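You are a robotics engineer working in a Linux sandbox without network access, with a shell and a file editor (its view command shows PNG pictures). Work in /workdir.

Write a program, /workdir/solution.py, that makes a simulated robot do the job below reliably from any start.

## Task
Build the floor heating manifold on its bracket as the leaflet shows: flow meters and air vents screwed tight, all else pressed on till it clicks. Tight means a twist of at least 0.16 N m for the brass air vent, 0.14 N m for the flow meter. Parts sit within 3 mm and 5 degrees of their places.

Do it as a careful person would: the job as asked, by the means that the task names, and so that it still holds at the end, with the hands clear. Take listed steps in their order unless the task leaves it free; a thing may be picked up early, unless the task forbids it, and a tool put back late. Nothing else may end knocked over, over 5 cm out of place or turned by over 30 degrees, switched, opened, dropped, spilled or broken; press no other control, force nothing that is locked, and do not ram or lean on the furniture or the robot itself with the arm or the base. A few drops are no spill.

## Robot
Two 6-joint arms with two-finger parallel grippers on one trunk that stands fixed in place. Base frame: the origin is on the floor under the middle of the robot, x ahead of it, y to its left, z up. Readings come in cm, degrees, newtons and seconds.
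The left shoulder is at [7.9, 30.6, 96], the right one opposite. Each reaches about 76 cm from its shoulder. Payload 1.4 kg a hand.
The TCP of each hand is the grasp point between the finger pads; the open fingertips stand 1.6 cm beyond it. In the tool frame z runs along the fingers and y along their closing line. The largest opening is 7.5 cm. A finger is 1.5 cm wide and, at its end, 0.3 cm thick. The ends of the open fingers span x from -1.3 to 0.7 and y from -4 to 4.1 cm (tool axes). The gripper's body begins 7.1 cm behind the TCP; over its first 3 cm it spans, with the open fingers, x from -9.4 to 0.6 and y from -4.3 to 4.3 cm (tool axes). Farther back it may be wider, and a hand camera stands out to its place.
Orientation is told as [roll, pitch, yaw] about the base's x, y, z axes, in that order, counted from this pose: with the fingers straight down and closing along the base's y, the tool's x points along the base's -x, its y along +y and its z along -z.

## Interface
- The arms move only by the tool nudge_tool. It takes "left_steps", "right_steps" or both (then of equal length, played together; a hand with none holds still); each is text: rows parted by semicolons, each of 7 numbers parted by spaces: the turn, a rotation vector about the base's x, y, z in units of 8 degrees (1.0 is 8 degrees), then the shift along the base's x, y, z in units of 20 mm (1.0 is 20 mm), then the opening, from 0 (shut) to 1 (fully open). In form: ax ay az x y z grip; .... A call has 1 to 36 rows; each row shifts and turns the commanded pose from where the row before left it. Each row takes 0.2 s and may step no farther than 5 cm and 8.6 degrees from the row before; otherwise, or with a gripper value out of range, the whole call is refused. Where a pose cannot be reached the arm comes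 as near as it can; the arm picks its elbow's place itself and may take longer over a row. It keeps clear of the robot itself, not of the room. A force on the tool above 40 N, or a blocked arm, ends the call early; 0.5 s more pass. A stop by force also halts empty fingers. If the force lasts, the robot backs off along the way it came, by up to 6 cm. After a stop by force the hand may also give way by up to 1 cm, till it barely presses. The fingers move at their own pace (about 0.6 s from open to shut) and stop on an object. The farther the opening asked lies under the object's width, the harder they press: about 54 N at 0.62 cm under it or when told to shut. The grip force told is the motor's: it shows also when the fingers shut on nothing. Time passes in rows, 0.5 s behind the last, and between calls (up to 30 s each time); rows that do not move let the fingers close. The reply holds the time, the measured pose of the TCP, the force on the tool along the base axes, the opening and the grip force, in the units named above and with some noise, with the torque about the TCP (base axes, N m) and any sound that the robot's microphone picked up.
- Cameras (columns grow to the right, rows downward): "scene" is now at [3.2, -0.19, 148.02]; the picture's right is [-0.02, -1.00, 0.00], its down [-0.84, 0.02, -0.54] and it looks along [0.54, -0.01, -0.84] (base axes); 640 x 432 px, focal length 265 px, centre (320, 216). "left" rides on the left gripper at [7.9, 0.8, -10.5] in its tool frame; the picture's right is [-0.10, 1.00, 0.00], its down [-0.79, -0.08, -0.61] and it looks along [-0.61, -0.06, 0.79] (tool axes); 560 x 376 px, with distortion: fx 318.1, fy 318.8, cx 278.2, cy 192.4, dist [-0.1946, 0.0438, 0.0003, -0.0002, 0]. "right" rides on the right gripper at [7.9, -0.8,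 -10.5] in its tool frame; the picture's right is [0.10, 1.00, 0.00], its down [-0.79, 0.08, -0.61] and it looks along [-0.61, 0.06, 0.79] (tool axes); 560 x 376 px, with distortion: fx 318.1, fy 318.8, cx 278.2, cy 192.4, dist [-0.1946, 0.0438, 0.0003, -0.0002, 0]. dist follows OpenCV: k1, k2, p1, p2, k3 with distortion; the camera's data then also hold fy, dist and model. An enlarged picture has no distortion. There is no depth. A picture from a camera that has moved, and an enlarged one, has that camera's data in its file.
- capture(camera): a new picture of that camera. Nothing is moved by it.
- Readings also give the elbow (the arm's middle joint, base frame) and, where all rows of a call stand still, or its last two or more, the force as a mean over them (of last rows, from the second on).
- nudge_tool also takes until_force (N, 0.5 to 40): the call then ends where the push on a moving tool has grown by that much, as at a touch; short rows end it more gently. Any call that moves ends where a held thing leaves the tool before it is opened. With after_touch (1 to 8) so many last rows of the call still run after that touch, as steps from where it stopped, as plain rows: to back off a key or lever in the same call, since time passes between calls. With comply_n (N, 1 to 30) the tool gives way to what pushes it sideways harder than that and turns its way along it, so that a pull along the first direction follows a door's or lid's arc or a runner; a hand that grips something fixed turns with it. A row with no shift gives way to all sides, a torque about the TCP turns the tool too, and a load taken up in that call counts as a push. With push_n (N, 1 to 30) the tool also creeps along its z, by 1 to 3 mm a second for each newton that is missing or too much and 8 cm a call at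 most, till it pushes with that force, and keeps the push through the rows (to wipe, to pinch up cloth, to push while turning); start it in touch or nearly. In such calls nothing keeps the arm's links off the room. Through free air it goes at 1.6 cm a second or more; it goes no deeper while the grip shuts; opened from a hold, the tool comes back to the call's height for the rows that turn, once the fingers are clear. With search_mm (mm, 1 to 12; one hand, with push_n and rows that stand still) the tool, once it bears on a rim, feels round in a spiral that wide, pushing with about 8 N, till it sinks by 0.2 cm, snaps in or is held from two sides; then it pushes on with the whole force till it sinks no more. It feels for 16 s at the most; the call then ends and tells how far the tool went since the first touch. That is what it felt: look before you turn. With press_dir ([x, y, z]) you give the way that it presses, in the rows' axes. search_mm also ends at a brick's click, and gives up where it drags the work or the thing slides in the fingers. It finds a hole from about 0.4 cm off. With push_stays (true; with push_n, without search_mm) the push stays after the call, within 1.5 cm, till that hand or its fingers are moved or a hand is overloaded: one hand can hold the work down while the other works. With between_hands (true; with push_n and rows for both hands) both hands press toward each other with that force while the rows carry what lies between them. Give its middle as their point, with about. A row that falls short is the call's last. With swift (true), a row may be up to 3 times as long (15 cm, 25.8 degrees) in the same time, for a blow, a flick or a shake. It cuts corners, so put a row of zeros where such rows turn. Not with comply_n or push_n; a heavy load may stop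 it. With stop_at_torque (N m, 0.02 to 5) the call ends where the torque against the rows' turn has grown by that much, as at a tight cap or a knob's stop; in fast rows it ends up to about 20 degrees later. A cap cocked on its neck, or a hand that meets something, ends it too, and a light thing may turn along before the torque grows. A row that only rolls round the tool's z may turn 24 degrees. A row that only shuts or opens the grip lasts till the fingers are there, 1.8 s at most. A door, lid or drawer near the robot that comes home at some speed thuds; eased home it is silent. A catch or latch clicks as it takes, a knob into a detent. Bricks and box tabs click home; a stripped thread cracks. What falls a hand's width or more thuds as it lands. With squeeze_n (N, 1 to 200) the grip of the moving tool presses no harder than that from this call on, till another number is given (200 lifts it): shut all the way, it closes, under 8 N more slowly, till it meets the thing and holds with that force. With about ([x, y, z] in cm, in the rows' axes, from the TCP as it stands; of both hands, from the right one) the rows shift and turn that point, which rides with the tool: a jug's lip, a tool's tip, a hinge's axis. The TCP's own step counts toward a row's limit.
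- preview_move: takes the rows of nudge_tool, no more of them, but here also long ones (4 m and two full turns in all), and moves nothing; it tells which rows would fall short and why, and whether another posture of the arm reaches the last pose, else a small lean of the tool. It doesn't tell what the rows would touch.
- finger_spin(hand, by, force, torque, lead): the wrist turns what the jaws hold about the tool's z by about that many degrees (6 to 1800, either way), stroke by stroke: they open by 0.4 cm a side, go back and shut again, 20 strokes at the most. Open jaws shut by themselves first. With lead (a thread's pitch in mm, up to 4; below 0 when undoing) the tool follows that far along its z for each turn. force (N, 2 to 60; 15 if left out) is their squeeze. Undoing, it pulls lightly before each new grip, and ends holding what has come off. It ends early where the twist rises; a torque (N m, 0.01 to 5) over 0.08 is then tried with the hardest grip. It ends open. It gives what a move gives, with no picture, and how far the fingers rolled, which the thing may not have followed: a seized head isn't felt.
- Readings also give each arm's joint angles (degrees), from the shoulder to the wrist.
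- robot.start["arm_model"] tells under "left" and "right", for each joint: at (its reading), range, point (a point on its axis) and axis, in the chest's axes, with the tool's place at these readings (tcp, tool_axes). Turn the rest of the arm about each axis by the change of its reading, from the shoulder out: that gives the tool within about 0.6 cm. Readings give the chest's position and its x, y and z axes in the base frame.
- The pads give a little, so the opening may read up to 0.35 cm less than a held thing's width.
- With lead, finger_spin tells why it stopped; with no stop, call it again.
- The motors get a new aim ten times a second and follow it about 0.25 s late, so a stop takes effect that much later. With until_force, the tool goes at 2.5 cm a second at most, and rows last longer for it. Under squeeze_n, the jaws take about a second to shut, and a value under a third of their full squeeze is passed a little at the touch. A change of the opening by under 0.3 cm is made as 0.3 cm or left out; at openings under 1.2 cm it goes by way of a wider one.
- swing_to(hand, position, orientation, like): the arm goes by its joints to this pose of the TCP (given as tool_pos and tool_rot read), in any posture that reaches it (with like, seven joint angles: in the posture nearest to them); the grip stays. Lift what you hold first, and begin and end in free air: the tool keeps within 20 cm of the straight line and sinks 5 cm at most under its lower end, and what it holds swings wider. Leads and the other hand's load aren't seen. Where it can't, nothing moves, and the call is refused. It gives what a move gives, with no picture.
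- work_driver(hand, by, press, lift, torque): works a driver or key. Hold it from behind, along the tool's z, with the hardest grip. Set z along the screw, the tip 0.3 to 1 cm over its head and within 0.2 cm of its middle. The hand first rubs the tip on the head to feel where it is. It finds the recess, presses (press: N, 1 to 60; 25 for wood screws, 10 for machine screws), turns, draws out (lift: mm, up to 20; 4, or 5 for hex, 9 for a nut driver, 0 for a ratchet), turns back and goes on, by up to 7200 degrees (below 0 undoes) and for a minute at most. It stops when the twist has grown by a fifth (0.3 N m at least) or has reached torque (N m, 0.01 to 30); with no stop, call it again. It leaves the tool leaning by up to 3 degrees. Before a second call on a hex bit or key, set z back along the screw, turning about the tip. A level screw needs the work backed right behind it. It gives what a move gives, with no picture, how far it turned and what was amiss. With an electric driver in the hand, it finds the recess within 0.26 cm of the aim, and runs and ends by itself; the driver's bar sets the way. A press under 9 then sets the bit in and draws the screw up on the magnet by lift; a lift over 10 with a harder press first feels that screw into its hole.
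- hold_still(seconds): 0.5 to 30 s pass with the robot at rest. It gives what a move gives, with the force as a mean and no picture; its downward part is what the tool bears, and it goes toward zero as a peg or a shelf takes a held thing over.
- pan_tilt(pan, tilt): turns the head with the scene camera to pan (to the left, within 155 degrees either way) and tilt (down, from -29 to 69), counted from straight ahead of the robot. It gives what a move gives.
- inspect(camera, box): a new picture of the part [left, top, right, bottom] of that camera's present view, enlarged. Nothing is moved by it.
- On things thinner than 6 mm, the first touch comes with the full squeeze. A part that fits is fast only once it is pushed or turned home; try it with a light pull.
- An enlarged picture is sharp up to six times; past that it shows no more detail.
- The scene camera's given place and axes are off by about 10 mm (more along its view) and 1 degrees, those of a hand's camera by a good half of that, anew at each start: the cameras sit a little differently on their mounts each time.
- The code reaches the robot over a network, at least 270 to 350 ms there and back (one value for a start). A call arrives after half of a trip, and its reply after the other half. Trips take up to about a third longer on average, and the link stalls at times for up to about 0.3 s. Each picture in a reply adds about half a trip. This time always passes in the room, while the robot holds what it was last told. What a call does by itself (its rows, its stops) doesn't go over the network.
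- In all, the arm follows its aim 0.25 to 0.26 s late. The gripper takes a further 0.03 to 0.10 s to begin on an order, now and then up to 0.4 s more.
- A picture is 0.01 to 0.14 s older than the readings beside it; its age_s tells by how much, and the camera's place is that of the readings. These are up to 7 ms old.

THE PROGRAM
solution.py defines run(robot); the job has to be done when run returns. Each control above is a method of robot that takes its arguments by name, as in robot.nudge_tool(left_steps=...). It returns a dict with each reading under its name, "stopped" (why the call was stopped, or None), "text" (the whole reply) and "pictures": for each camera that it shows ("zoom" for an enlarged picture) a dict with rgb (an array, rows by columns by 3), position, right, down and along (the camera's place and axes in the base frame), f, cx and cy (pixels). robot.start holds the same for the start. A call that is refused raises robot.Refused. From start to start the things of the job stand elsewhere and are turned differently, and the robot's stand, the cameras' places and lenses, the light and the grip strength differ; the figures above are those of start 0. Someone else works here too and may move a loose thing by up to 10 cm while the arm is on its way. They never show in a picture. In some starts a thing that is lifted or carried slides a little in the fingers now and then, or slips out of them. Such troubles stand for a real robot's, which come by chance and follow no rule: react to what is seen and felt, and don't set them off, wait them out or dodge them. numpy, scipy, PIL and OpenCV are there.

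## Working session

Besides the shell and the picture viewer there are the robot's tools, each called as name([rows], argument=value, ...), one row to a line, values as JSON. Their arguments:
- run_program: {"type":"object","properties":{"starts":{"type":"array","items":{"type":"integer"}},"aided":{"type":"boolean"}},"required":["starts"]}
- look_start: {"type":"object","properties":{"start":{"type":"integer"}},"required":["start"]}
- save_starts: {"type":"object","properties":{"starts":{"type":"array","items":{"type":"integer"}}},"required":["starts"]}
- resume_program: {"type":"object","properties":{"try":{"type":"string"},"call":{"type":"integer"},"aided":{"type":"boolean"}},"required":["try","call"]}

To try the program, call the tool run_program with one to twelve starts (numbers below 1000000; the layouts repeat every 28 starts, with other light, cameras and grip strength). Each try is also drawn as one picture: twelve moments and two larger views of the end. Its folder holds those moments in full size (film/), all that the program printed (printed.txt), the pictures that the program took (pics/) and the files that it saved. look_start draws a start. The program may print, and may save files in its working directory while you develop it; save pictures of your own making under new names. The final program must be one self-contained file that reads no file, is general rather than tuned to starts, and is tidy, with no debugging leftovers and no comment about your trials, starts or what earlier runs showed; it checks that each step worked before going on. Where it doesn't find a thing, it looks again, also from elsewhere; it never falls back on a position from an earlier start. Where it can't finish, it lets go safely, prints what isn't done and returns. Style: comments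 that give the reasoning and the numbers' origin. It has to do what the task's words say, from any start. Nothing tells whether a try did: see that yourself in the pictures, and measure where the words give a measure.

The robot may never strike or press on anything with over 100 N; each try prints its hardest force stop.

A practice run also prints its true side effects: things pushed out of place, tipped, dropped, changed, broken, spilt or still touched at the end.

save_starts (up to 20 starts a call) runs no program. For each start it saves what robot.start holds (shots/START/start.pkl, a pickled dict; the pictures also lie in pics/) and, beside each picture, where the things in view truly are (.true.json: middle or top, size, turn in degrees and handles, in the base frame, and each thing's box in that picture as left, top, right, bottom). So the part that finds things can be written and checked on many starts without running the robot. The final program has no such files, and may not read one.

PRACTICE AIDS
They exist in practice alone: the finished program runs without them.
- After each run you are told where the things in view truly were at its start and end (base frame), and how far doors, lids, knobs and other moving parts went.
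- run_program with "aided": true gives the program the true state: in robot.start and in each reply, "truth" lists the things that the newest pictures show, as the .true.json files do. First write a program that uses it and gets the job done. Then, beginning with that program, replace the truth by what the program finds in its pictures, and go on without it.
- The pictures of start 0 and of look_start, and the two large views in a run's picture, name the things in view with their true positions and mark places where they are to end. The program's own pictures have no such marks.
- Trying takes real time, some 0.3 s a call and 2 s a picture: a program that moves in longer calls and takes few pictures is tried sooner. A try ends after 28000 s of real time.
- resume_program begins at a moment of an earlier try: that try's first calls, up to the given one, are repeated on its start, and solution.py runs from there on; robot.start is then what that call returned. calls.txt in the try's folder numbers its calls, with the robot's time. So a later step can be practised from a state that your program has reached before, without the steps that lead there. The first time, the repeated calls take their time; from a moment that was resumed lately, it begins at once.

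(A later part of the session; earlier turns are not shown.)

```bash
cd /workdir && cat src/20_view.py src/25_models.py
```

```text
# ---------------------------------------------------------------- pictures, and fitting shapes to them

class View:
    """One picture with its lens; read is the camera's pose as the robot tells it."""

    def __init__(self, picture):
        self.rgb = np.asarray(picture['rgb'])
        self.height, self.width = self.rgb.shape[:2]
        axes = np.array([picture['right'], picture['down'], picture['along']], float).T
        self.read = pose(picture['position'], Rotation.from_matrix(axes).as_matrix())
        self.focal = np.array([picture['f'], picture.get('fy', picture['f'])], float)
        # The told centre counts from the picture's corner, pixel indices from the first pixel's middle.
        self.centre = np.array([picture['cx'], picture['cy']], float) - 0.5
        self.dist = np.array(picture['dist'], float) if 'dist' in picture else None
        self.smooth = cv2.GaussianBlur(self.rgb.astype(np.float32), (0, 0), 0.8)

    def project(self, points):
        """Pixels of points given in the camera's frame."""
        xy = points[..., :2] / np.maximum(points[..., 2:], 0.1)
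        if self.dist is not None:
            k1, k2, p1, p2, k3 = self.dist
            x, y = xy[..., 0], xy[..., 1]
            r2 = x * x + y * y
            k = 1 + r2 * (k1 + r2 * (k2 + r2 * k3))
            xy = np.stack([x * k + 2 * p1 * x * y + p2 * (r2 + 2 * x * x),
                           y * k + p1 * (r2 + 2 * y * y) + 2 * p2 * x * y], -1)
        return xy * self.focal + self.centre

    def rays(self, pixels):
        """Directions in the camera's frame through these pixels."""
        xy = (np.asarray(pixels, float).reshape(-1, 2) - self.centre) / self.focal
        if self.dist is not None:
            xy = cv2.undistortPoints(xy[:, None], np.eye(3), self.dist)[:, 0]
        return np.c_[xy, np.ones(len(xy))]

    def grain(self, blur):
        """At each pixel the direction of the edge there (cosine and sine of twice its angle), faded where weak."""
        image = cv2.GaussianBlur(self.smooth, (0, 0), blur)
        level = image.mean(2, keepdims=True) + 25
        gx, gy = (cv2.Sobel(image, cv2.CV_32F, *d, scale=0.125) / level for d in ((1, 0), (0, 1)))
        power = (gx * gx + gy * gy).sum(2) + (0.06 / blur) ** 2
        return np.dstack([(gx * gx - gy * gy).sum(2) / power, 2 * (gx * gy).sum(2) / power]).astype(np.float32)

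    def inside(self, pixels, margin=2):
        return np.all((pixels > margin) & (pixels < np.array([self.width, self.height]) - 1 - margin), axis=-1)

    def sample(self, image, pixels):
        pixels = np.asarray(pixels, np.float32)
        return cv2.remap(image, pixels[..., 0], pixels[..., 1], cv2.INTER_LINEAR,
                         borderMode=cv2.BORDER_REPLICATE)


class Trace:
    """The edge points of one shape that a view can see."""

    def __init__(self, view, shape, in_camera, covers=(), spacing=4.0):
        """in_camera is the shape's pose in the camera's frame; covers holds (shape, such a pose, margin)."""
        self.view = view
        eye = inv(in_camera)[:3, 3]
        middle = np.vstack(shape.corners).mean(0)
        points, tangents, curve = shape.edges(eye, spacing * norm(eye - middle) / view.focal[0])
        seen = carry(in_camera, points)
        keep = (seen[:, 2] > 2) & view.inside(view.project(seen), 3)
        keep[keep] = ~shape.hides(points[keep], eye)
        for cover, cover_pose, margin in covers:
            back = inv(cover_pose)
            keep[keep] = ~cover.hides(carry(back, seen[keep]), back[:3, 3], margin)
        self.points, self.tangents, self.curve = points[keep], tangents[keep], curve[keep]

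    def __len__(self):
        return len(self.points)

    def pixels(self, in_camera):
        return self.view.project(carry(in_camera, self.points))

    def normals(self, in_camera):
        along = self.view.project(carry(in_camera, self.points + 0.01 * self.tangents)) - self.pixels(in_camera)
        return unit(along[:, ::-1] * [1, -1] + 1e-12)

    def snap(self, in_camera, reach):
        """For each point the nearest clear edge across its curve: pixel, normal and a weight from 0 to 1."""
        pixels, normals = self.pixels(in_camera), self.normals(in_camera)
        offsets = np.arange(-reach - 1.5, reach + 1.6, 0.5)
        across = pixels[:, None] + offsets[None, :, None] * normals[:, None]
        along = normals[:, None, ::-1] * [1, -1]
        colour = sum(self.view.sample(self.view.smooth, across + s * along) for s in (-1.3, 0, 1.3)) / 3
        # Neighbours on one curve share their evidence, which lifts faint edges out of the grain.
        shared = colour.copy()
        close = (np.diff(self.curve) == 0) & (np.linalg.norm(np.diff(pixels, axis=0), axis=1) < 8)
        both = np.r_[False, close] & np.r_[close, False]
        shared[both] = (np.roll(colour, 1, 0)[both] + 2 * colour[both] + np.roll(colour, -1, 0)[both]) / 4
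        # Contrast relative to brightness, so that dark and bright edges count alike.
        slope = (shared[:, 2:] - shared[:, :-2]) / (shared[:, 1:-1].mean(2, keepdims=True) + 25)
        strength = np.linalg.norm(slope, axis=2)
        offsets = offsets[2:-2]
        left, middle, right = strength[:, :-2], strength[:, 1:-1], strength[:, 2:]
        merit = np.where((middle >= left) & (middle > right), middle / (middle + 0.08), 0)
        best = np.argmax(merit * np.exp(-0.7 * (offsets / reach) ** 2), axis=1)
        rows = np.arange(len(best))
        a, b, c = left[rows, best], middle[rows, best], right[rows, best]
        shift = offsets[best] + 0.5 * np.clip(0.5 * (a - c) / np.minimum(a - 2 * b + c, -1e-9), -0.5, 0.5)
        weight = np.where(merit[rows, best] > 0, b * b / (b * b + 0.035 ** 2), 0)
        return pixels + shift[:, None] * normals, normals, weight


class Sight:
    """A shape expected in a view; place(x) gives its pose in the camera's frame for the unknowns x."""

    def __init__(self, view, shape, place, covers=()):
        self.view, self.shape, self.place, self.covers = view, shape, place, covers

    def trace(self, x, spacing=4.0):
        covers = self.covers(x) if callable(self.covers) else self.covers
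        return Trace(self.view, self.shape, self.place(x), covers, spacing)

    def slopes(self, trace, x, sigma):
        """The trace's pixels, and how they move for one sigma of each unknown."""
        pixels = trace.pixels(self.place(x))
        moved = [trace.pixels(self.place(x + 1e-3 * step)) for step in np.diag(sigma)]
        return pixels, (np.stack(moved, -1) - pixels[..., None]) / 1e-3


class Fit:
    """The unknowns x (zero give or take sigma) that lay the sights' edges on those of the pictures."""

    def __init__(self, sights, sigma, search=True):
        self.sights, self.sigma = sights, np.asarray(sigma, float)
        starts, reach = self.search() if search else ([np.zeros(len(sigma))], 5.0)
        tried = [self.refine(x, [reach, 0.7 * reach, 0.5 * reach]) for x in starts] if len(starts) > 1 else []
        x = max(tried, key=lambda t: t[1] - 0.004 * norm(t[0] / self.sigma) ** 2)[0] if tried else starts[0]
        reaches = [r for r in (reach, 0.7 * reach) if r > 4 and not tried] + [4, 3, 2.5, 2, 2]
        self.x, self.support, self.count, self.cov = self.refine(x, reaches)

    def search(self, span=2.6, budget=40000):
        """Scores a grid over the prior, finest where the edges move most; gives its best distinct peaks."""
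        zero = np.zeros(len(self.sigma))
        traces = [(sight, sight.trace(zero)) for sight in self.sights]
        thin = max(1, sum(len(trace) for _, trace in traces) // 160)
        terms = []
        for sight, trace in traces:
            if len(trace):
                pixels, slopes = sight.slopes(trace, zero, self.sigma)
                terms.append((sight.view, pixels[::thin], slopes[::thin], trace.normals(sight.place(zero))[::thin]))
        if not terms:
            return [zero], 5.0
        across = np.vstack([np.einsum('ni,nik->nk', normals, slopes) for _, _, slopes, normals in terms])
        power, axes = np.linalg.eigh(across.T @ across / len(across))
        swing, pitch = np.sqrt(np.maximum(power, 1e-9)), 1.5
        while np.prod(2 * np.floor(span * swing / pitch + 0.5) + 1) > budget:
            pitch *= 1.1
        ticks = [np.arange(-n, n + 1) * pitch / s for s, n in zip(swing, np.floor(span * swing / pitch + 0.5))]
        grid = np.stack(np.meshgrid(*ticks, indexing='ij'), -1).reshape(-1, len(swing))
        grid = grid[np.linalg.norm(grid, axis=1) < span + 1.0]
        units = (grid @ axes.T).astype(np.float32)
        score = np.zeros(len(grid))
        for view, pixels, slopes, normals in terms:
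            field = view.grain(max(1.0, 0.8 * pitch))
            nx, ny = normals.T
            along = np.c_[nx * nx - ny * ny, 2 * nx * ny].astype(np.float32).ravel()
            for i in range(0, len(grid), 8000):
                at = (units[i:i + 8000] @ slopes.reshape(-1, len(swing)).T.astype(np.float32)
                      + pixels.ravel().astype(np.float32)).reshape(-1, len(pixels), 2)
                score[i:i + 8000] += cv2.remap(field, at, None, cv2.INTER_NEAREST).reshape(len(at), -1) @ along
        score = score / len(across) - 0.003 * (grid ** 2).sum(1)
        starts, best = [], score.max()
        while len(starts) < 4 and score.max() >= best - 0.3 * abs(best):
            k = np.argmax(score)
            starts.append(units[k] * self.sigma)
            score[np.linalg.norm((grid - grid[k]) * swing, axis=1) < 2.2 * pitch] = -np.inf
        return starts, max(5.0, 2.2 * pitch)

    def refine(self, x, reaches):
        """Gauss-Newton on snapped edges; also gives the share of the edges found, their number and x's covariance."""
        x = np.array(x, float)
        for turn, reach in enumerate(reaches):
            if turn % 3 == 0:
                traces = [(sight, sight.trace(x)) for sight in self.sights]
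            rows, misses, weights, noise = [np.zeros((0, len(x)))], [[]], [[]], [[]]
            for sight, trace in traces:
                if len(trace):
                    in_camera = sight.place(x)
                    found, normals, weight = trace.snap(in_camera, reach)
                    pixels, slopes = sight.slopes(trace, x, self.sigma)
                    rows.append(np.einsum('ni,nik->nk', normals, slopes))
                    misses.append(np.einsum('ni,ni->n', normals, found - pixels))
                    weights.append(weight)
                    # The models are good to about 0.3 mm, which is more pixels the closer the view.
                    noise.append(np.hypot(0.8, 0.03 * sight.view.focal[0] / carry(in_camera, trace.points)[:, 2]))
            rows, misses, weights, noise = np.vstack(rows), *map(np.concatenate, (misses, weights, noise))
            step = np.zeros(len(x))
            for _ in range(3):
                trust = weights / (1 + ((misses - rows @ step) / (0.5 * reach)) ** 2) ** 2 / noise ** 2
                information = rows.T @ (rows * trust[:, None]) + np.eye(len(x))
                step = np.linalg.solve(information, rows.T @ (trust * misses) - x / self.sigma)
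            x = x + step * self.sigma
        hits = weights * np.exp(-0.5 * ((misses - rows @ step) / np.maximum(1.0, 0.4 * noise)) ** 2)
        return x, hits.sum() / max(len(hits), 1), len(hits), np.linalg.inv(information) * np.outer(self.sigma, self.sigma)



# ---------------------------------------------------------------- the kit and the hands, measured from enlarged pictures

TABLE = 74.0                                    # the table's top
REACH_X = 77.0                                  # nothing farther ahead is within the arms' reach
BOARD = 1.1                                     # the thickness of the bracket's board
BLOCK = 2.2                                     # the height of the drilled block with the small parts
RAILS = {'blue': (0.0, 0.0, 4.4), 'red': (10.0, 0.0, 8.4)}      # each rail's middle, on the bracket
PORTS = (5.5, 0.0, -5.5)                        # the three circuits along a bar, from the left
POCKET, VENT_PORT = 11.8, -11.8                 # the thermometer's and the vent's places along a bar
BODY = 3.2                                      # a bar's body is this square
OUTLETS = 1.8                                   # and its outlets stand this far out below


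def bracket_shape():
    """Origin on the table under the blue rail's middle, x toward the red rail."""
    shape = Shape()
    shape.box((-4.5, 14.5), (-16, 16), (0, BOARD), 'top')
    for x in (-3, 13):
        for y in (-14.5, 14.5):
            shape.ring(0.38, BOARD, (x, y))
    for colour, (x, _, z) in RAILS.items():
        shape.box((x - 2, x + 2), (-9.4, 9.4), (z - 0.36, z), 'top bottom')
        for y in PORTS:
            shape.ring(1.04, z, (x, y))
        for ys in ((7.8, 9.4), (-7.8, -9.4)):
            shape.box((x - 1.96, x + 1.96), ys, (BOARD, z - 0.36), 'sides bottom')
            for side in (-1, 1):
                clip = [[(x + side * a, y, z + b) for a, b in ((1.67, 0), (1.67, 1.7), (1.93, 2.2), (2.05, 2.2), (2.05, 0))]
                        for y in ys]
                shape.solid(clip[0] + clip[1])
                shape.paint(colour, (x + side * 1.86 - 0.2, np.mean(ys), z + 1.2), (-1, 0, 0))
                for face in clip:
                    shape.outline(face, closed=False)
                for i in (0, 3, 4):
                    shape.outline([clip[0][i], clip[1][i]], closed=False)
    return shape


def bar_shape(colour):
    """Origin under the body's middle, y toward the big nut."""
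    shape, half = Shape(), BODY / 2
    shape.box((-half + 0.03, half - 0.03), (-13.9, 13.6), (0, BODY - 0.03), '')
    for y in (-9.0, -8.2, 8.2, 9.0):
        shape.outline([(-half + 0.3, y, BODY), (half - 0.3, y, BODY)], closed=False)
        for x in (-half, half):
            shape.outline([(x, y, 0.3), (x, y, BODY - 0.3)], closed=False)
    for y in (-8.6, 8.6):
        for x in (-0.8, 0.8):
            shape.paint(colour, (x, y, BODY))
    for y in PORTS + (VENT_PORT,):
        shape.paint_round('brass', 1.0, BODY + (1.6 if colour == 'blue' and y in PORTS else 0.8), (0, 1), (0, y))
    shape.paint_round('brass', 0.82, BODY + 1.3, (1, 0), (0, POCKET))
    for y in (14.5, 15.0, 15.5):
        for x in (-1, -0.5, 0.5, 1):
            shape.paint('brass', (x, y, half + 1.76 - 0.577 * abs(x)))
    for y in (VENT_PORT,) + (PORTS if colour == 'red' else ()):
        shape.lathe([(1.2, BODY), (1.2, BODY + 0.7), (1.09, BODY + 0.8)], (0, y))
        shape.ring(0.81, BODY + 0.8, (0, y))
    for y in PORTS if colour == 'blue' else ():
        shape.lathe([(1.35, BODY), (1.35, BODY + 1.43), (1.19, BODY + 1.6)], (0, y), rings=(1, 2))
    for y in PORTS:
        shape.lathe([(0.9, -OUTLETS), (0.9, 0)], (0, y), rings=(0,))
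    shape.lathe([(0.81, BODY), (0.81, BODY + 2.1)], (0, POCKET))
    shape.ring(0.5, BODY + 2.1, (0, POCKET))
    nut = [[(1.75 * np.sin(a), y, half + 1.75 * np.cos(a)) for a in np.arange(6) * np.pi / 3] for y in (13.9, 16.15)]
    shape.solid(nut[0] + nut[1])
    for face in nut:
        shape.outline(face)
    for edge in zip(*nut):
        shape.outline(edge, closed=False)
    return shape


def turned_shape(profile, rings, colours, marks=()):
    """A small part from (radius, height above its foot) pairs. Of these, rings show as edges; marks are further
    circles on it. colours holds (colour, radius, height, normal) of bands of spots, its main colour first."""
    shape = Shape()
    shape.lathe(profile, rings=rings)
    for radius, z in marks:
        shape.ring(radius, z)
    for band in colours:
        shape.paint_round(*band)
    return shape


def dial_shape(colour):
    return turned_shape([(0.3, 0), (0.3, 2.0), (2.0, 2.0), (2.0, 3.1), (1.85, 3.3)], (0, 2, 3, 4),
                        [(colour, 2.0, 2.6, SIDE), (colour, 1.2, 2.0, UNDER), ('white', 1.3, 3.3, TOP)], [(1.68, 3.3)])


def slab_shape(length, width, bottom, top):
    shape = Shape()
    shape.box((-length / 2, length / 2), (-width / 2, width / 2), (bottom, top))
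    return shape


SIDE, TOP, UNDER = (1, 0), (0, 1), (0, -1)
SHAPES = {
    'bracket': bracket_shape(),
    'table': slab_shape(200, 200, -50, 0),
    'block': slab_shape(17.5, 18, 0, BLOCK),
    'rest': slab_shape(15, 22, 0, 2.6),
    'blue bar': bar_shape('blue'),
    'red bar': bar_shape('red'),
    'flow meter': turned_shape(
        [(0.75, 0), (0.75, 0.8), (1.27, 0.8), (1.27, 2.48), (1.18, 2.6), (0.8, 2.6), (0.8, 6.3), (0.68, 6.4)],
        (0, 2, 3, 4, 5, 7), [('black', 1.27, 1.3, SIDE), ('black', 1.27, 2.1, SIDE), ('black', 1.05, 2.6, TOP),
                             ('grey', 0.8, 4.5, SIDE), ('grey', 0.8, 5.7, SIDE)]),
    'air vent': turned_shape(
        [(0.75, 0), (0.75, 0.8), (1.2, 0.8), (1.2, 1.8), (1.62, 1.8), (1.62, 4.8), (1.44, 5.0), (0.37, 5.0), (0.37, 5.8)],
        (0, 4, 5, 6, 7, 8), [('brass', 1.62, 2.3, SIDE), ('brass', 1.62, 3.3, SIDE), ('brass', 1.62, 4.3, SIDE),
                             ('brass', 1.1, 5.0, TOP)]),
    'collar': turned_shape([(1.6, 0), (1.6, 1.77)], (0, 1),
                           [('red', 1.6, 0.5, SIDE), ('red', 1.22, 1.8, TOP), ('red', 1.45, 0, UNDER)], [(0.83, 1.8)]),
    'valve head': turned_shape(
        [(1.95, 0), (1.95, 1.29), (2.0, 1.29), (2.0, 4.78), (1.8, 4.98), (1.04, 4.98), (1.04, 5.4)], (0, 2, 3, 4, 5, 6),
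        [('white', 2.0, 2.5, SIDE), ('white', 2.0, 4.0, SIDE), ('white', 1.5, 5.0, TOP), ('blue', 0.6, 5.4, TOP)]),
    'blue thermometer': dial_shape('blue'),
    'red thermometer': dial_shape('red'),
}


def finger_shape(width):
    """Both fingers in the tool's frame at this opening, with the edges that the hand's camera sees."""
    shape = Shape()
    for side in (-1, 1):
        def at(points):
            return [(x, side * (width / 2 + y), z) for x, y, z in points]
        shape.outline(at([(0.58, 0.223, 1.45), (0.58, 0.7, -1.19), (0.607, 2.24, -4.95)]), closed=False)
        shape.outline(at([(0.607, 2.26, -5.25), (0.607, 2.26, -6.2)]), closed=False)
        shape.outline(at([(-0.69, 0, 1.45), (-2.05, 0.03, 0), (-4.11, 0.17, -2.3)]), closed=False)
        shape.outline(at([(0.48, 0.02, 1.6), (0.48, 0.18, 1.6)]), closed=False)
        tip = [(0.5, 0, 1.6), (0.5, 0.2, 1.6), (-0.55, 0, 1.6), (-0.55, 0.2, 1.6)]
        middle = [(0.55, 0, -1.19), (0.55, 0.66, -1.19), (-3.1, 0.1, -1.19), (-3.1, 0.3, -1.19)]
        root = [(0.55, 0, -4.95), (0.55, 2.2, -4.95), (-8.0, 0.3, -4.6), (-8.0, 1.0, -4.6)]
        end = [(x, y, -7.1) for x in (0.55, -9.4) for y in (0, 2.2)]
        for a, b in ((tip, middle), (middle, root), (root, end)):
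            shape.solid(at(a + b))
    return shape


def camera_mount(side):
    """The hand camera's pose in the tool's frame, as the robot's description gives it."""
    s = 1 if side == 'left' else -1
    axes = np.array([[-0.10 * s, 0.995, 0], [-0.787, -0.079 * s, -0.612], [-0.609, -0.061 * s, 0.791]]).T
    return pose([7.93, 0.8 * s, -10.5], Rotation.from_matrix(axes).as_matrix())
```

```bash
cd /workdir && cat src/28_find.py src/30_chain.py src/40_arm.py
```

```text
# ---------------------------------------------------------------- finding things by colour, then by their edges

def colour_maps(view, cast):
    """How much each pixel looks like each colour, from 0 to 1. cast is the camera's mean colour over the room."""
    def above(value, softness):
        return 1 / (1 + np.exp(np.clip(-value / softness, -30, 30)))

    logs = np.log((view.smooth + 4) / (cast / cast.mean()).astype(np.float32))
    red, green, blue = logs.transpose(2, 0, 1)
    chroma, light = logs.max(2) - logs.min(2), logs.max(2)
    around = cv2.medianBlur(np.clip(40 * light, 0, 255).astype(np.uint8), 91) / np.float32(40)
    return {'red': above(red - np.maximum(green, blue) - 0.5, 0.08),
            'blue': above(blue - red - 0.6, 0.07) * above(blue - green - 0.25, 0.05),
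            'brass': above(green - blue - 0.5, 0.08) * above(red - green + 0.05, 0.04) * above(0.5 - red + green, 0.06),
            'white': above(light - np.median(light) - 0.15, 0.1) * above(0.35 - chroma, 0.05),
            'grey': above(light - around + 0.35, 0.1) * above(0.3 - chroma, 0.05),
            'black': above(around - light - 0.45, 0.1) * above(0.4 - chroma, 0.06)}


def colour_scores(view, camera, maps, shape, T, shifts):
    """How well the picture's colours fit the shape at pose T, for each of these shifts of it."""
    eye = carry(inv(T), camera[:3, 3] - shifts.mean(0))
    moved = (shifts @ camera[:3, :3]).astype(np.float32)[:, None]

    def mean(colour, points):
        pixels = view.project(carry(inv(camera) @ T, points).astype(np.float32) + moved)
        return (view.sample(maps[colour], pixels) * view.inside(pixels)).mean(1)

    scores = []
    for colour, spots in shape.spots.items():
        points, normals = np.array(spots)[:, :3], np.array(spots)[:, 3:]
        facing = np.einsum('ij,ij->i', normals, unit(eye - points)) > 0.3
        facing[facing] = ~shape.hides((points + 0.05 * normals)[facing], eye)
        if facing.any():
            scores.append(mean(colour, points[facing]))
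    # A small part's main colour must end at its outline, which tells it from larger patches of that colour.
    corners = np.vstack(shape.corners)
    if np.ptp(corners, axis=0).max() < 10:
        axes = np.linalg.svd((eye - corners.mean(0))[None])[2][1:]
        ways = np.array([[np.cos(a), np.sin(a)] for a in np.arange(12) * np.pi / 6]) @ axes
        scores[0] = scores[0] * (1 - mean(next(iter(shape.spots)), corners[np.argmax(ways @ corners.T, 1)] + 0.6 * ways))
    return np.prod(scores, axis=0) ** (1 / len(scores))


def refit(view, camera, shape, T, sigma, covers=()):
    """Fits the shape's edges to the picture from pose T on; gives the new pose and the fit."""
    fit = Fit([Sight(view, shape, lambda x: inv(camera) @ nudged(T, x), covers)], np.maximum(sigma, 1e-3))
    return nudged(T, fit.x), fit


def scan(view, camera, maps, shape, rests, count):
    """Up to count best places of a shape in the picture, as (merit, pose). rests are ways it may lie, at x = y = 0."""
    large = np.ptp(np.vstack(shape.corners), axis=0).max() > 10
    pitch = 0.7 if large else 0.35
    rays = view.rays([(u, v) for u in (0, view.width) for v in (0, view.height)]) @ camera[:3, :3].T
    corners = camera[:2, 3] + rays[:, :2] * ((TABLE - camera[2, 3]) / rays[:, 2:])
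    xs, ys = (np.arange(low, high, pitch) for low, high in zip(corners.min(0), np.minimum(corners.max(0), (REACH_X, 99))))
    shifts = np.array([(x, y, 0) for x in xs for y in ys])
    scores = np.array([colour_scores(view, camera, maps, shape, rest, shifts) for rest in rests])
    best, found = scores.max(0), []
    while len(found) < count and best.max() > 0.2:
        k = np.argmax(best)
        T = nudged(rests[np.argmax(scores[:, k])], np.r_[shifts[k], 0, 0, 0])
        T, fit = refit(view, camera, shape, T, [pitch, pitch, 0.1, 0.3, 0.3, 3])
        found.append((fit.support * colour_scores(view, camera, maps, shape, T, np.zeros((1, 3)))[0], T))
        best[np.linalg.norm(shifts - shifts[k], axis=1) < 2.5] = 0
    return sorted(found, key=lambda f: -f[0])


# ---------------------------------------------------------------- an arm's joints

def turn_about(axis, a, b):
    """The angle that turns a onto b about the axis."""
    return np.degrees(np.arctan2(axis @ np.cross(a, b), a @ b - (axis @ a) * (axis @ b)))


class Chain:
    """The six joints of one arm as robot.start's arm_model tells them: swivel, three pitches, wrist yaw, roll."""

    def __init__(self, model, chest):
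        moving = self.moving = [i for i, axis in enumerate(model['axis']) if norm(axis) > 0.5]
        self.rest = np.array(model['at'])[moving]
        self.limits = np.array(model['range'])[moving]
        self.points = np.array(model['point'])[moving] + chest
        self.axes = unit(np.array(model['axis'])[moving])
        axes = Rotation.from_matrix(np.array(model['tool_axes']).T).as_matrix()
        self.tool = pose(np.array(model['tcp']) + chest, axes)
        # The axes of the last two joints meet in the wrist's centre.
        self.wrist = self.points[5] + self.axes[5] * (self.axes[5] @ (self.points[4] - self.points[5]))

    def frames(self, q):
        """The tool's pose, and a point on each joint's axis with that axis."""
        R, shift, points, axes = np.eye(3), np.zeros(3), [], []
        for point, axis, angle in zip(self.points, self.axes, q - self.rest):
            points.append(R @ point + shift)
            axes.append(R @ axis)
            R = R @ rot(axis * angle)
            shift = points[-1] - R @ point
        return pose(shift, R) @ self.tool, np.array(points), np.array(axes)

    def forward(self, q):
        return self.frames(q)[0]

    def levers(self, q, point):
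        """For each joint, how a point that rides on the tool moves (cm) and turns as the joint turns a radian."""
        _, points, axes = self.frames(q)
        return np.hstack([np.cross(axes, point - points), axes])

    def inverse(self, T):
        """The joint angles for a pose of the tool, with the elbow up; None if it is too far off."""
        (base, shoulder, elbow, hinge), (swivel, pitch, yaw, roll) = self.points[:4], self.axes[[0, 1, 4, 5]]
        motion = T @ inv(self.tool)
        q0 = turn_about(swivel, self.wrist - base, carry(motion, self.wrist) - base)
        motion = nudged(motion, np.r_[0, 0, 0, -q0 * swivel], base)
        new_roll = motion[:3, :3] @ roll
        new_yaw = unit(np.cross(pitch, new_roll)) * np.sign(yaw @ np.cross(pitch, roll))
        total = turn_about(pitch, yaw, new_yaw)
        R = rot(total * pitch)
        q4 = turn_about(new_yaw, R @ roll, new_roll)
        q5 = turn_about(new_roll, new_yaw, motion[:3, :3] @ yaw)
        span = carry(motion, self.wrist) + R @ (hinge - self.wrist) - shoulder
        upper, fore = elbow - shoulder, hinge - elbow
        cosine = (span @ span - upper @ upper - fore @ fore) / (2 * norm(upper) * norm(fore))
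        if abs(cosine) > 1:
            return None
        q2 = np.degrees(np.arccos(cosine)) - turn_about(pitch, upper, fore)
        q1 = turn_about(pitch, upper + rot(q2 * pitch) @ fore, span)
        q = self.rest + [q0, q1, q2, total - q1 - q2, q4, q5]
        middle = self.limits.mean(1)
        return middle + wrap(q - middle)


# ---------------------------------------------------------------- moving an arm, and knowing where it truly is

OPENING = 7.5                                   # the gripper's largest opening
DRAG = np.array([0.08, 0.35, 0.15, 0.6, 0.55, 0.55])    # degrees that friction keeps each joint behind its aim
STIFFNESS = np.array([230, 330, 310, 11.8, 10, 10])     # N m per radian with which each joint seeks its aim
DROOP = np.array([0, -0.012, 0, -0.04, 0, 0])   # degrees that the hand's weight bends a joint, per cm of lever
FLEX = np.array([0, 2, 2, 50, 50, 0]) * 1e-4    # the same for a load, per N cm
# What may differ between the read and the true pose, as standard deviations: the joints' zeros, their droop,
# the arm's stand, the hand on its wrist, and a rest that holds only near the posture where it was seen.
ERRORS = np.r_[0.7, 0.7, 0.7, 2.0, 2.0, 2.0, 0, 0.01, 0.01, 0.02, 0.02, 0,
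               1.2, 1.2, 0.3, 0.4, 0.4, 1.0, 0.05, 0.05, 0.05, 0.2, 0.2, 0.2, 0.07, 0.07, 0.05, 0.15, 0.15, 0.15]


class Trouble(Exception):
    """A step did not go as meant; the text says what was seen."""


class Arm:
    """One arm with its hand and camera. Poses given to and by it are true ones, as far as its pictures have told."""

    def __init__(self, robot, side):
        self.robot, self.side, self.reply = robot, side, robot.start
        self.chain = Chain(robot.start['arm_model'][side], np.array(robot.start['chest position']))
        self.aim = self.goal = self.joints()
        self.bias, self.way = np.zeros(6), np.zeros(6)
        self.opening, self.squeeze = min(self.width(), OPENING), 200
        self.told_mount = inv(self.chain.forward(self.aim)) @ View(robot.start['pictures'][side]).read
        self.mount = camera_mount(side)
        self.held, self.hold = None, None      # the thing in the fingers, and its pose in the tool's frame
        self.heard = ''                         # the sounds during its moves, since this was last cleared
        self.load = 0.0                         # the weight that hangs on the fingers (N)
        self.errors, self.cov, self.seen_at = np.zeros(len(ERRORS)), np.diag(ERRORS ** 2), self.aim

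    # ---- readings

    def joints(self):
        """The joint angles, which are read to 0.1 degree, refined by the TCP, which is read to 0.1 mm."""
        q = np.array(self.reply[self.side + '_joint angles'])[self.chain.moving]
        at = self.chain.forward(q)[:3, 3]
        return q + np.degrees(np.linalg.pinv(self.chain.levers(q, at)[:, :3].T)
                              @ (self.reply[self.side + '_tool_pos'] - at))

    def width(self):
        return self.reply[self.side + '_gripper_width']

    def force(self):
        return np.array(self.reply.get(self.side + '_mean force', self.reply[self.side + '_force']))

    def here(self):
        return self.pose_at(self.joints())

    # ---- the true pose: a Kalman filter over ERRORS, fed by pictures of things that stand fixed

    def fading(self, q):
        """How much of each error carries over from the last picture's posture to q."""
        return np.r_[np.ones(len(ERRORS) - 6), np.full(6, np.exp(-norm(q - self.seen_at) / 60))]

    def pose_at(self, q, errors=None):
        zeros, droop, stand, wrist, rest = (self.errors * self.fading(q) if errors is None else errors).reshape(5, 6)
        T, points, axes = self.chain.frames(q)
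        levers = np.cross(axes, carry(T, [-3, 0, -13]) - points)[:, 2]      # of the hand's centre of mass
        bend = (DROOP + droop) * levers - self.load * FLEX * np.cross(axes, T[:3, 3] - points)[:, 2]
        T = nudged(self.chain.forward(q + zeros + bend), stand, (55, 0, 80))
        return nudged(T @ nudged(np.eye(4), wrist), rest)

    def joints_for(self, T, rounds=3):
        """The joint readings at which the tool truly is at T; None if out of reach."""
        read = T
        for _ in range(rounds):
            q = self.chain.inverse(read)
            if q is None:
                return None
            read = nudged(read, gap(T, self.pose_at(q)))
        return self.chain.inverse(read)

    def outlook(self, q):
        """The errors carried over to q, their covariance, and how the pose depends on them."""
        fading = self.fading(q)
        errors = self.errors * fading
        cov = self.cov * np.outer(fading, fading) + np.diag(ERRORS ** 2 * (1 - fading ** 2))
        T = self.pose_at(q, errors)
        slopes = np.array([gap(self.pose_at(q, errors + step), T) for step in 1e-3 * np.eye(len(errors))]).T / 1e-3
        return errors, cov, slopes

    def doubt(self, q):
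        """The standard deviations of the true pose at q."""
        _, cov, slopes = self.outlook(q)
        return np.sqrt(np.diag(slopes @ cov @ slopes.T))

    def learn(self, q, T, noise):
        """Takes in that the tool was seen at T, with this covariance, when the joints read q."""
        errors, cov, slopes = self.outlook(q)
        gain = cov @ slopes.T @ np.linalg.inv(slopes @ cov @ slopes.T + noise)
        self.errors = errors + gain @ gap(T, self.pose_at(q, errors))
        self.cov, self.seen_at = cov - gain @ slopes @ cov, q

    def look(self):
        """A picture of the hand's camera, and the joint readings that belong to it."""
        view = View(self.robot.capture(camera=self.side)['pictures'][self.side])
        return view, self.chain.inverse(view.read @ inv(self.told_mount))

    # ---- moving

    def send(self, aims, rest=0, **options):
        """Commands these joint angles, a row each, and then so many rows of rest."""
        rows, T = [], self.chain.forward(self.aim)
        for aim in aims:
            step = gap(self.chain.forward(aim), T)
            parts = int(max(norm(step[:3]) / 4.9, norm(step[3:]) / 8.5)) + 1       # a row's limits
            rows += [np.r_[step[3:] / 8, step[:3] / 2] / parts] * parts
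            self.aim, T = aim, self.chain.forward(aim)
        rows = [' '.join('%.5f' % v for v in (*row, self.opening / OPENING)) for row in rows + [np.zeros(6)] * rest]
        for i in range(0, len(rows), 36):
            self.reply = self.robot.nudge_tool(**{self.side + '_steps': ';'.join(rows[i:i + 36])},
                                               squeeze_n=self.squeeze, **options)
            self.heard += ' '.join(line for line in self.reply['text'].split('\n') if line.startswith('heard'))
            if self.reply['stopped']:
                # After a stop the command is where the tool is.
                self.aim = self.goal = self.joints()
                self.bias, self.way = np.zeros(6), np.zeros(6)
                raise Trouble('%s arm %s' % (self.side, self.reply['stopped']))

    def follow(self, path, push=(0, 0, 0), rest=2, **options):
        """Leads the joints along path, aiming ahead by their drag, and by what makes the tool push (N) at the end."""
        aims = []
        for q in path:
            self.way = np.clip(self.way + (q - self.goal) / 0.04, -1, 1)
            self.goal = q
            aims.append(q + self.bias + DRAG * self.way + self.strain(q, self.load * UP + push))
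        self.send(aims, rest, **options)

    def strain(self, q, force):
        """How far beyond q the joints must aim for the fingertips to exert this force (N)."""
        levers = self.chain.levers(q, carry(self.chain.forward(q), [0, 0, 1]))[:, :3] / 100
        return np.degrees(levers @ force / STIFFNESS)

    def paced(self, path_at, pace):
        """Rows along a path given from 0 to 1, with at most pace cm or twice that in degrees, easing in and out."""
        marks = [self.chain.forward(path_at(s)) for s in np.linspace(0, 1, 5)]
        length = sum(max(norm(step[:3]), norm(step[3:]) / 2) for step in map(gap, marks[1:], marks))
        count = int(1.4 * length / pace) + 1
        share = np.arange(1, count + 1) / count
        return [path_at(s) for s in share - 0.4 * np.sin(2 * np.pi * share) / (2 * np.pi)]

    def within_reach(self, T):
        q = self.joints_for(T)
        if q is None or np.any(q < self.chain.limits[:, 0]) or np.any(q > self.chain.limits[:, 1]):
            raise Trouble('%s arm cannot reach %s' % (self.side, T[:3, 3].round(1)))
        return q

    def straight(self, goal, pace=2.0, start=None):
        """Joint angles for rows along the straight line to the goal."""
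        start = self.pose_at(self.goal) if start is None else start
        step = gap(goal, start)
        return self.paced(lambda s: self.within_reach(nudged(start, s * step)), pace)

    def swing(self, q, pace=4.0, start=None):
        """Joint angles for rows that turn all joints evenly to q."""
        start = self.goal if start is None else start
        return self.paced(lambda s: start + s * (q - start), pace)

    def move(self, path, rest=2):
        """Follows a path through free air. About half of what the joints then lack is sag, and is aimed off."""
        self.follow(path, rest=rest)
        if rest:
            q = self.joints()
            self.bias, self.goal = self.bias + 0.45 * (self.goal - q), q

    def hand(self, opening, squeeze=200):
        self.opening, self.squeeze = opening, squeeze
        self.send([], rest=1)
```

```bash
cd /workdir && cat src/45_plan.py src/50_cell.py src/60_fitter.py
```

```text
# ---------------------------------------------------------------- choosing how to hold the hand, and ways through the room

TOE = np.array([0.5, 0.0, 1.6])                 # the fingertips' lowest corner when the hand is tilted


# A way to hold a part: how high over its foot the toe goes, how far past its axis, and the part's width there.
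Grip = namedtuple('Grip', 'toe past width')
GRIPS = {
    'blue bar': [Grip(BODY + 0.55, 0.2, 2.7)],  # by the middle boss, above its hexagon: the body is out of reach
    'red bar': [Grip(BODY + 0.1, 0.1, 2.4)],
    'flow meter': [Grip(1.15, 0.3, 2.54), Grip(3.0, 0.5, 1.6), Grip(4.3, 0.5, 1.6)],
    'air vent': [Grip(2.1, 0.5, 3.24), Grip(3.2, 0.4, 3.24)],
    'collar': [Grip(0.3, 0.3, 3.2)],
    'valve head': [Grip(1.8, 0.6, 4.0), Grip(3.0, 0.5, 4.0)],
    'blue thermometer': [Grip(2.25, 0.15, 4.0)],
    'red thermometer': [Grip(2.25, 0.15, 4.0)],
}
SPARE = 1.4                                     # the fingers open this much wider than the part
TILTS, AZIMUTHS = np.arange(20, 76, 5), np.arange(-120, 121, 7.5)


class Thing:
    """Something on the table. It is fixed once it is known to stay where it is."""

    def __init__(self, name, T, fixed=False):
        self.name, self.pose, self.fixed = name, T, fixed

    @property
    def shape(self):
        return SHAPES[self.name]


def chain_of(*corners, step=0.8):
    """Points along the lines from each corner to the next."""
    corners = np.array(corners, float)
    return np.vstack([np.linspace(a, b, int(norm(b - a) / step) + 2) for a, b in zip(corners, corners[1:])])


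def hand_points(width):
    """Points on the hand in the tool's frame: those of the fingers, and those of its body and camera."""
    finger = np.vstack([chain_of((0.58, 0, -7), (0.58, 0, 1.6), (-0.6, 0, 1.6), (-2.05, 0, 0), (-4.1, 0.2, -2.3), step=0.5),
                        chain_of((0.58, 0.22, 1.6), (0.58, 0.7, -1.2), (0.6, 2.25, -5), (0.6, 2.25, -7), step=0.5)])
    finger[:, 1] += width / 2
    # The camera is a cube of 2.2 cm on a stalk; it is taken 0.8 cm larger because its mount varies.
    cube = [(8.6 + x, y, -11.4 + z) for x in (-1.5, 0, 1.5) for y in (-2.2, -0.7, 0.7, 2.2) for z in (-1.5, 0, 1.5)]
    body = [chain_of((0.7, -4.5, z), (0.7, 4.5, z), step=1.5) for z in (-7, -10)] + [chain_of((0, 0, -11), (8, 0, -11))]
    return np.vstack([finger, finger * [1, -1, 1]]), np.vstack(body + [cube])


def room(points, things, far=3.0):
    """How far these points stay from the things, if that is less than far."""
    least = far
    for thing in things:
        local, (low, high) = carry(inv(thing.pose), points), thing.shape.bounds()
        near = np.all((local > low - least) & (local < high + least), axis=1) if least > 0 else []
        if np.any(near):
            least = min(least, thing.shape.distance(local[near]).min())
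    return least


def grip_pose(foot, grip, azimuth, tilt):
    """The tool's pose on a part with this foot; the azimuth counts from the part's x."""
    R = attitude(azimuth, tilt)
    return foot @ pose(rot([0, 0, azimuth]) @ [grip.past, 0, grip.toe] - R @ TOE, R)


def ease(arm, T):
    """The least angle by which the joints stay within their useful ranges at this pose."""
    q = arm.joints_for(T, 1)
    if q is None:
        return -99.0
    limits = arm.chain.limits.copy()
    limits[2, 0] = 25                           # the elbow is straight at 14 degrees
    limits[4] = 10, 170                         # beyond these, the wrist's pitch and roll axes nearly line up
    return float(np.minimum(q - limits[:, 0], limits[:, 1] - q).min())


def comforts(arm, foot, grip, rise, things, tilts=TILTS, looking=True):
    """For each of TILTS and AZIMUTHS, how well the hand can hold a part with this foot, and up to rise above it:
    1 with all the margins wished for, and 0 if not at all."""
    fingers, body = hand_points(grip.width + SPARE)
    sight = chain_of(arm.mount[:3, 3], TOE, step=1.5)[:-2]
    things = [thing for thing in things if room(foot[None, :3, 3], [thing], 22) < 22]
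    table = np.zeros((len(TILTS), len(AZIMUTHS)))
    for i, j in np.ndindex(table.shape):
        T = grip_pose(foot, grip, AZIMUTHS[j], TILTS[i])
        least = ease(arm, lifted(T, rise)) / 20 if TILTS[i] in tilts else 0
        if least > 0:
            least = min(least, ease(arm, T) / 20, (room(carry(T, body), things) - 0.3) / 1.5)
        if least > 0:                           # the toe is meant to come close to what the part stands on
            least = min(least, (room(carry(T, fingers) + 0.4 * UP, things) - 0.2) / 0.4)
        if least > 0 and looking:
            least = min(least, max(0.15, 0.3 + room(carry(T, sight), things)))
        table[i, j] = np.clip(least, 0, 1)
    return table


# ---------------------------------------------------------------- what is known of the table, and how it is kept up

KIT = {'blue bar': 1, 'red bar': 1, 'flow meter': 3, 'air vent': 2, 'collar': 3, 'valve head': 3,
       'blue thermometer': 1, 'red thermometer': 1}
# How high each thing's origin stands above the table as delivered: on the bars' rest, or sunk in the drilled block.
STOCK = {'blue bar': 2.6, 'red bar': 2.6, 'flow meter': 1.4, 'air vent': 1.4, 'collar': 0, 'valve head': 0,
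         'blue thermometer': 0.2, 'red thermometer': 0.2}
PARKED = {'left': pose([28, 44, 100], attitude(30, 10)), 'right': pose([25, -48, 100], attitude(-40, 10))}


class Cell:
    """The robot at its table: the things on it, the pictures that tell where they are, and moves that keep clear."""

    def __init__(self, robot):
        self.robot, self.things = robot, []
        self.arms = {side: Arm(robot, side) for side in ('left', 'right')}

    def note(self, *words):
        pass

    def named(self, name, fixed=False):
        return [thing for thing in self.things if thing.name == name and thing.fixed == fixed]

    # ---- the head's camera

    def head_view(self, point, width):
        """An enlarged picture round a point, about so many cm wide there."""
        seen = carry(inv(self.head), point)
        size = np.array([self.scene.width, self.scene.height]) * min(width * self.scene.focal[0] / seen[2] / self.scene.width, 1)
        corner = np.clip(self.scene.project(seen) - size / 2, 0, [self.scene.width, self.scene.height] - size)
        box = [int(v) for v in (*corner, *(corner + size))]
        return View(self.robot.inspect(camera='scene', box=box)['pictures']['zoom'])

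    def find_bracket(self):
        """The bracket on the level table is the datum: the head camera's pose is corrected to agree with it."""
        self.robot.pan_tilt(pan=-5, tilt=55)
        self.scene = View(self.robot.capture(camera='scene')['pictures']['scene'])
        self.head, self.cast = self.scene.read, self.scene.rgb.reshape(-1, 3).mean(0)
        shape = SHAPES['bracket']
        for y in (0, -25, 25):
            view = self.head_view([55, y, TABLE], 62)
            found = scan(view, view.read, colour_maps(view, self.cast), shape,
                         [flat([0, 0, TABLE], yaw) for yaw in range(-40, 41, 4)], 2)
            if found and found[0][0] > 0.45:
                break
        else:
            raise Trouble('the bracket is not in sight')
        view = self.head_view(carry(found[0][1], [5, 0, 3]), 40)
        seen, fit = refit(view, view.read, shape, found[0][1], [1, 1, 1, 0.7, 0.7, 1])
        self.bracket = Thing('bracket', flat([*seen[:2, 3], TABLE], yaw_of(seen)), fixed=True)
        self.head = self.bracket.pose @ inv(seen) @ view.read
        self.things = [self.bracket]
        self.note('bracket', fit.support, self.bracket.pose[:2, 3], yaw_of(seen))

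    def survey(self):
        """Finds all loose things anew; both arms must be parked."""
        views = [self.head_view([52, y, TABLE], 58) for y in (24, -5, -34)]
        maps = [colour_maps(view, self.cast) for view in views]
        self.things = [thing for thing in self.things if thing.fixed]
        for name, count in KIT.items():
            count -= len(self.named(name, fixed=True))
            yaws = range(30, 151, 4) if name.endswith('bar') else [0]
            rests = [flat([0, 0, TABLE + STOCK[name]], yaw) for yaw in yaws]
            found = [f for view, colours in zip(views, maps) if count
                     for f in scan(view, self.head, colours, SHAPES[name], rests, count + 2)]
            for merit, T in sorted(found, key=lambda f: -f[0]):
                middle = carry(T, np.vstack(SHAPES[name].corners).mean(0))
                if merit > 0.3 and len(self.named(name)) < count and room(middle[None], self.things) > 0.5:
                    self.things.append(Thing(name, flat([*T[:2, 3], TABLE + STOCK[name]], yaw_of(T))))
                    self.note('found', name, merit, T[:2, 3], yaw_of(T))

    # ---- the hands' cameras

    def covers(self, arm, T, but):
        """All that may hide a thing from the camera of a hand at T."""
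        to_camera = inv(T @ arm.mount)
        covers = [(finger_shape(arm.width()), inv(arm.mount), 0.1)]
        if arm.held and arm.held is not but:
            covers.append((arm.held.shape, inv(arm.mount) @ arm.hold, 0.1))
        return covers + [(thing.shape, to_camera @ thing.pose, 0.0 if thing.fixed else 0.1)
                         for thing in self.things if thing is not but and thing is not arm.held]

    def locate_hand(self, arm, view, q):
        """Learns the hand's true pose from the fixed things in its picture."""
        T, sigma = arm.pose_at(q), 1.5 * arm.doubt(q)
        sights = [Sight(view, thing.shape, lambda x, P=thing.pose: inv(nudged(T, x) @ arm.mount) @ P,
                        lambda x, thing=thing: self.covers(arm, nudged(T, x), thing))
                  for thing in self.things if thing.fixed and thing is not arm.held]
        fit = Fit(sights, sigma)
        self.note('  hand', fit.support, fit.count, fit.x, np.sqrt(np.diag(fit.cov))[:3])
        if fit.support > 0.5 and fit.count > 60:
            arm.learn(q, nudged(T, fit.x), 4 * fit.cov + np.diag([0.02, 0.02, 0.02, 0.05, 0.05, 0.05]) ** 2)
            return True
        return False

    def locate_thing(self, arm, view, q, thing, play):
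        """Learns where a loose thing stands, up to play off its noted place, and from its known height the hand's."""
        T = arm.pose_at(q)

        def slid(x):
            return nudged(thing.pose, [x[6], x[7], 0, 0, 0, x[8]])

        fit = Fit([Sight(view, thing.shape, lambda x: inv(nudged(T, x[:6]) @ arm.mount) @ slid(x), self.covers(arm, T, thing))],
                  np.r_[1.5 * arm.doubt(q), play, play, 3 * play if thing.name.endswith('bar') else 0.01])
        self.note('  thing', thing.name, fit.support, fit.count, fit.x)
        if fit.support < 0.45 or fit.count < 30:
            return False
        arm.learn(q, nudged(T, fit.x[:6]), 4 * fit.cov[:6, :6] + np.diag([0.05, 0.05, 0.03, 0.2, 0.2, 0.2]) ** 2)
        seen = arm.pose_at(q) @ inv(nudged(T, fit.x[:6])) @ slid(fit.x)
        thing.pose = pose(seen[:3, 3], slid(fit.x)[:3, :3])
        return True

    def locate_held(self, arm, view, q, sigma):
        """Measures how the held thing sits in the fingers; gives the share of its edges that were found."""
        hold = arm.hold
        fit = Fit([Sight(view, arm.held.shape, lambda x: inv(arm.mount) @ nudged(hold, x, TOE),
                         self.covers(arm, arm.pose_at(q), arm.held))], sigma)
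        self.note('  held', fit.support, fit.count, fit.x)
        if fit.support > 0.45:
            arm.hold = nudged(hold, fit.x, TOE)
        return fit.support

    def calibrate_mount(self, arm):
        """The fingers show where the camera truly sits on the hand."""
        view = View(self.robot.start['pictures'][arm.side])
        fit = Fit([Sight(view, finger_shape(arm.width()), lambda x: nudged(inv(arm.mount), x))], [0.5] * 3 + [0.6] * 3)
        arm.mount = inv(nudged(inv(arm.mount), fit.x))
        self.note('mount', fit.support, fit.x)

    def calibrate(self, arm):
        """Three looks at the bracket in differing postures tell most of the arm's errors."""
        side = 1 if arm.side == 'left' else -1
        for x, y, z, azimuth, tilt in ((-8, 10, 17, 30, 35), (-3, 9, 16, 65, 52), (2, 2, 17, 5, 55)):
            self.travel(arm, self.bracket.pose @ pose([x, side * y, z], attitude(-side * azimuth, tilt)))
            self.locate_hand(arm, *arm.look())

    # ---- moves that keep clear

    def clearance(self, arm, T):
        """How far the hand at T and what it holds stay from everything else."""
        points = list(hand_points(arm.opening if arm.held is None else arm.width()))
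        if arm.held:
            points.append(carry(arm.hold, arm.held.shape.hull()))
        return room(carry(T, np.vstack(points)), [thing for thing in self.things if thing is not arm.held])

    def raised(self, arm, T, height):
        """T at this height at least, drawn back toward the shoulder as far as reach demands."""
        back = unit(np.r_[arm.chain.points[0, :2] - T[:2, 3], 0])
        for pull in range(12):
            higher = pose(pull * back + max(height - T[2, 3], 0) * UP) @ T
            if ease(arm, higher) > 0:
                return higher
        return T

    def travel(self, arm, goal, rest=3):
        """Goes to the goal, rising on the way as far as is needed to pass 2 cm clear of everything."""
        start, end = arm.pose_at(arm.goal), arm.within_reach(goal)
        pace = 2.5 if arm.held else 4.0
        margin = min(2.0, self.clearance(arm, start) - 0.1, self.clearance(arm, goal) - 0.1)
        for height in min(start[2, 3], goal[2, 3]) + np.array([0, 3, 6, 9, 12, 16, 20]):
            stops = [arm.goal] + [arm.within_reach(self.raised(arm, T, height)) for T in (start, goal) if T[2, 3] < height] + [end]
            legs = [(a, b) for a, b in zip(stops, stops[1:])]
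            if all(self.clearance(arm, arm.pose_at(q)) > margin for a, b in legs for q in arm.swing(b, 1.5, a)):
                break
        arm.move([q for a, b in legs for q in arm.swing(b, pace, a)], rest)

    def park(self, arm):
        self.travel(arm, PARKED[arm.side], rest=0)


# ---------------------------------------------------------------- taking a part and bringing it to its place

# For each part, how far over its seat it first meets its place, and its weight in N where that matters.
ENTRY = {'blue bar': 2.2, 'red bar': 2.2, 'flow meter': 0.8, 'air vent': 0.8, 'collar': 3.8, 'valve head': 1.6,
         'blue thermometer': 2.0, 'red thermometer': 2.0}
WEIGHT = {'blue bar': 5.5, 'red bar': 5.5}
STANDOFF = pose([0, 0, -5.5])                   # from here, back along the fingers, the hand first looks at a part
WRIST_TORQUE = 4.0                              # N m; much more, and the wrist lags so far that it counts as blocked

Plan = namedtuple('Plan', 'merit arm grip tilt take_azimuth set_azimuth')


class Fitter(Cell):
    """The skills that the job is made of."""

    def plan(self, thing, seat, arms):
        """The most comfortable way for one of these arms to bring the thing to the seat; None if there is none."""
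        there, plans = [other for other in self.things if other is not thing] + [Thing(thing.name, seat)], []
        for arm in arms:
            for grip in GRIPS[thing.name]:
                takes = comforts(arm, thing.pose, grip, 2.5, self.things)
                if takes.max() <= 0:
                    continue
                sets = comforts(arm, seat, grip, ENTRY[thing.name] + 1.0, there)
                if thing.name.endswith('bar'):
                    takes = sets = np.minimum(takes, sets)
                # Among equals, take the middle of what is possible.
                takes, sets = (c + 0.2 * cv2.GaussianBlur(np.clip(c, 0, 1), (0, 0), 1.5) * (c > 0) for c in (takes, sets))
                for tilt, take, put in zip(TILTS, takes, sets):
                    if min(take.max(), put.max()) > 0:
                        merit = min(take.max(), put.max()) - 0.004 * abs(tilt - 40)
                        plans.append(Plan(merit, arm, grip, tilt, AZIMUTHS[take.argmax()], AZIMUTHS[put.argmax()]))
        return max(plans, key=lambda plan: plan.merit, default=None)

    def settle(self, arm, goal, point, within=0.15):
        """Goes straight to the goal; each move scatters by a millimetre, so it tries till this point is near enough."""
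        for _ in range(4):
            arm.move(arm.straight(goal, 0.8))
            miss = carry(arm.here(), point) - carry(goal, point)
            self.note('  miss', miss)
            if max(norm(miss[:2]), abs(miss[2])) < within:
                break

    def take(self, thing, plan):
        arm, grip = plan.arm, plan.grip

        def at():
            return grip_pose(thing.pose, grip, plan.take_azimuth, plan.tilt)

        arm.opening, arm.squeeze = grip.width + SPARE, 200
        self.travel(arm, at() @ STANDOFF)
        view, q = arm.look()
        if not (self.locate_thing(arm, view, q, thing, 0.4) or self.locate_thing(arm, view, q, thing, 1.2)):
            raise Trouble('the %s is not where it was' % thing.name)
        arm.move(arm.straight(lifted(at(), 1.0), 1.5), rest=3)
        if not self.locate_thing(arm, *arm.look(), thing, 0.2):
            raise Trouble('the %s is not where it was' % thing.name)
        self.settle(arm, at(), TOE)
        hold = inv(arm.here()) @ thing.pose
        arm.hand(0)
        self.note('  width', arm.width())
        if not -0.5 < arm.width() - grip.width < 0.25:
            raise Trouble('the fingers shut to %.1f cm on the %s' % (arm.width(), thing.name))
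        hold[1, 3] -= carry(hold, [0, 0, grip.toe])[1]          # the fingers have centred it
        arm.held, arm.hold = thing, hold
        self.locate_held(arm, *arm.look(), [0.2, 0.05, 0.2, 1, 2, 1])
        arm.load = WEIGHT.get(thing.name, 0.0)
        arm.move(arm.straight(lifted(arm.here(), 2.5), 1.0), rest=0)

    def align(self, arm, seat, height):
        """Brings the held part over its seat, and looks till both the part and the hand are where they should be."""
        for _ in range(4):
            self.settle(arm, lifted(seat, height) @ inv(arm.hold), arm.hold[:3, 3])
            view, q = arm.look()
            self.locate_held(arm, view, q, [0.15, 0.05, 0.15, 1, 3, 1])
            self.locate_hand(arm, view, q)
            off = gap(arm.here() @ arm.hold, lifted(seat, height))
            self.note('  off', off)
            if norm(off[:2]) < 0.15 and abs(off[2]) < 0.3 and norm(off[3:5]) < 1.2:
                break

    def push_for(self, arm, down):
        """A push with this downward part, leant along the fingers as far as the weak wrist needs."""
        lever = arm.chain.forward(arm.goal)[:3, 2] * 0.21       # from the wrist's pitch joint to the fingertips, m
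        ahead = max(0.0, (down * norm(lever[:2]) - WRIST_TORQUE) / -lever[2])
        return np.r_[ahead * unit(lever[:2]), -down]

    def release(self, arm, width):
        arm.follow([arm.goal])
        arm.held, arm.load = None, 0.0
        arm.hand(width + SPARE)
        arm.move(arm.straight(lifted(arm.pose_at(arm.goal), 1.0), 1.0), rest=0)
        arm.move(arm.straight(arm.pose_at(arm.goal) @ STANDOFF), rest=0)
```

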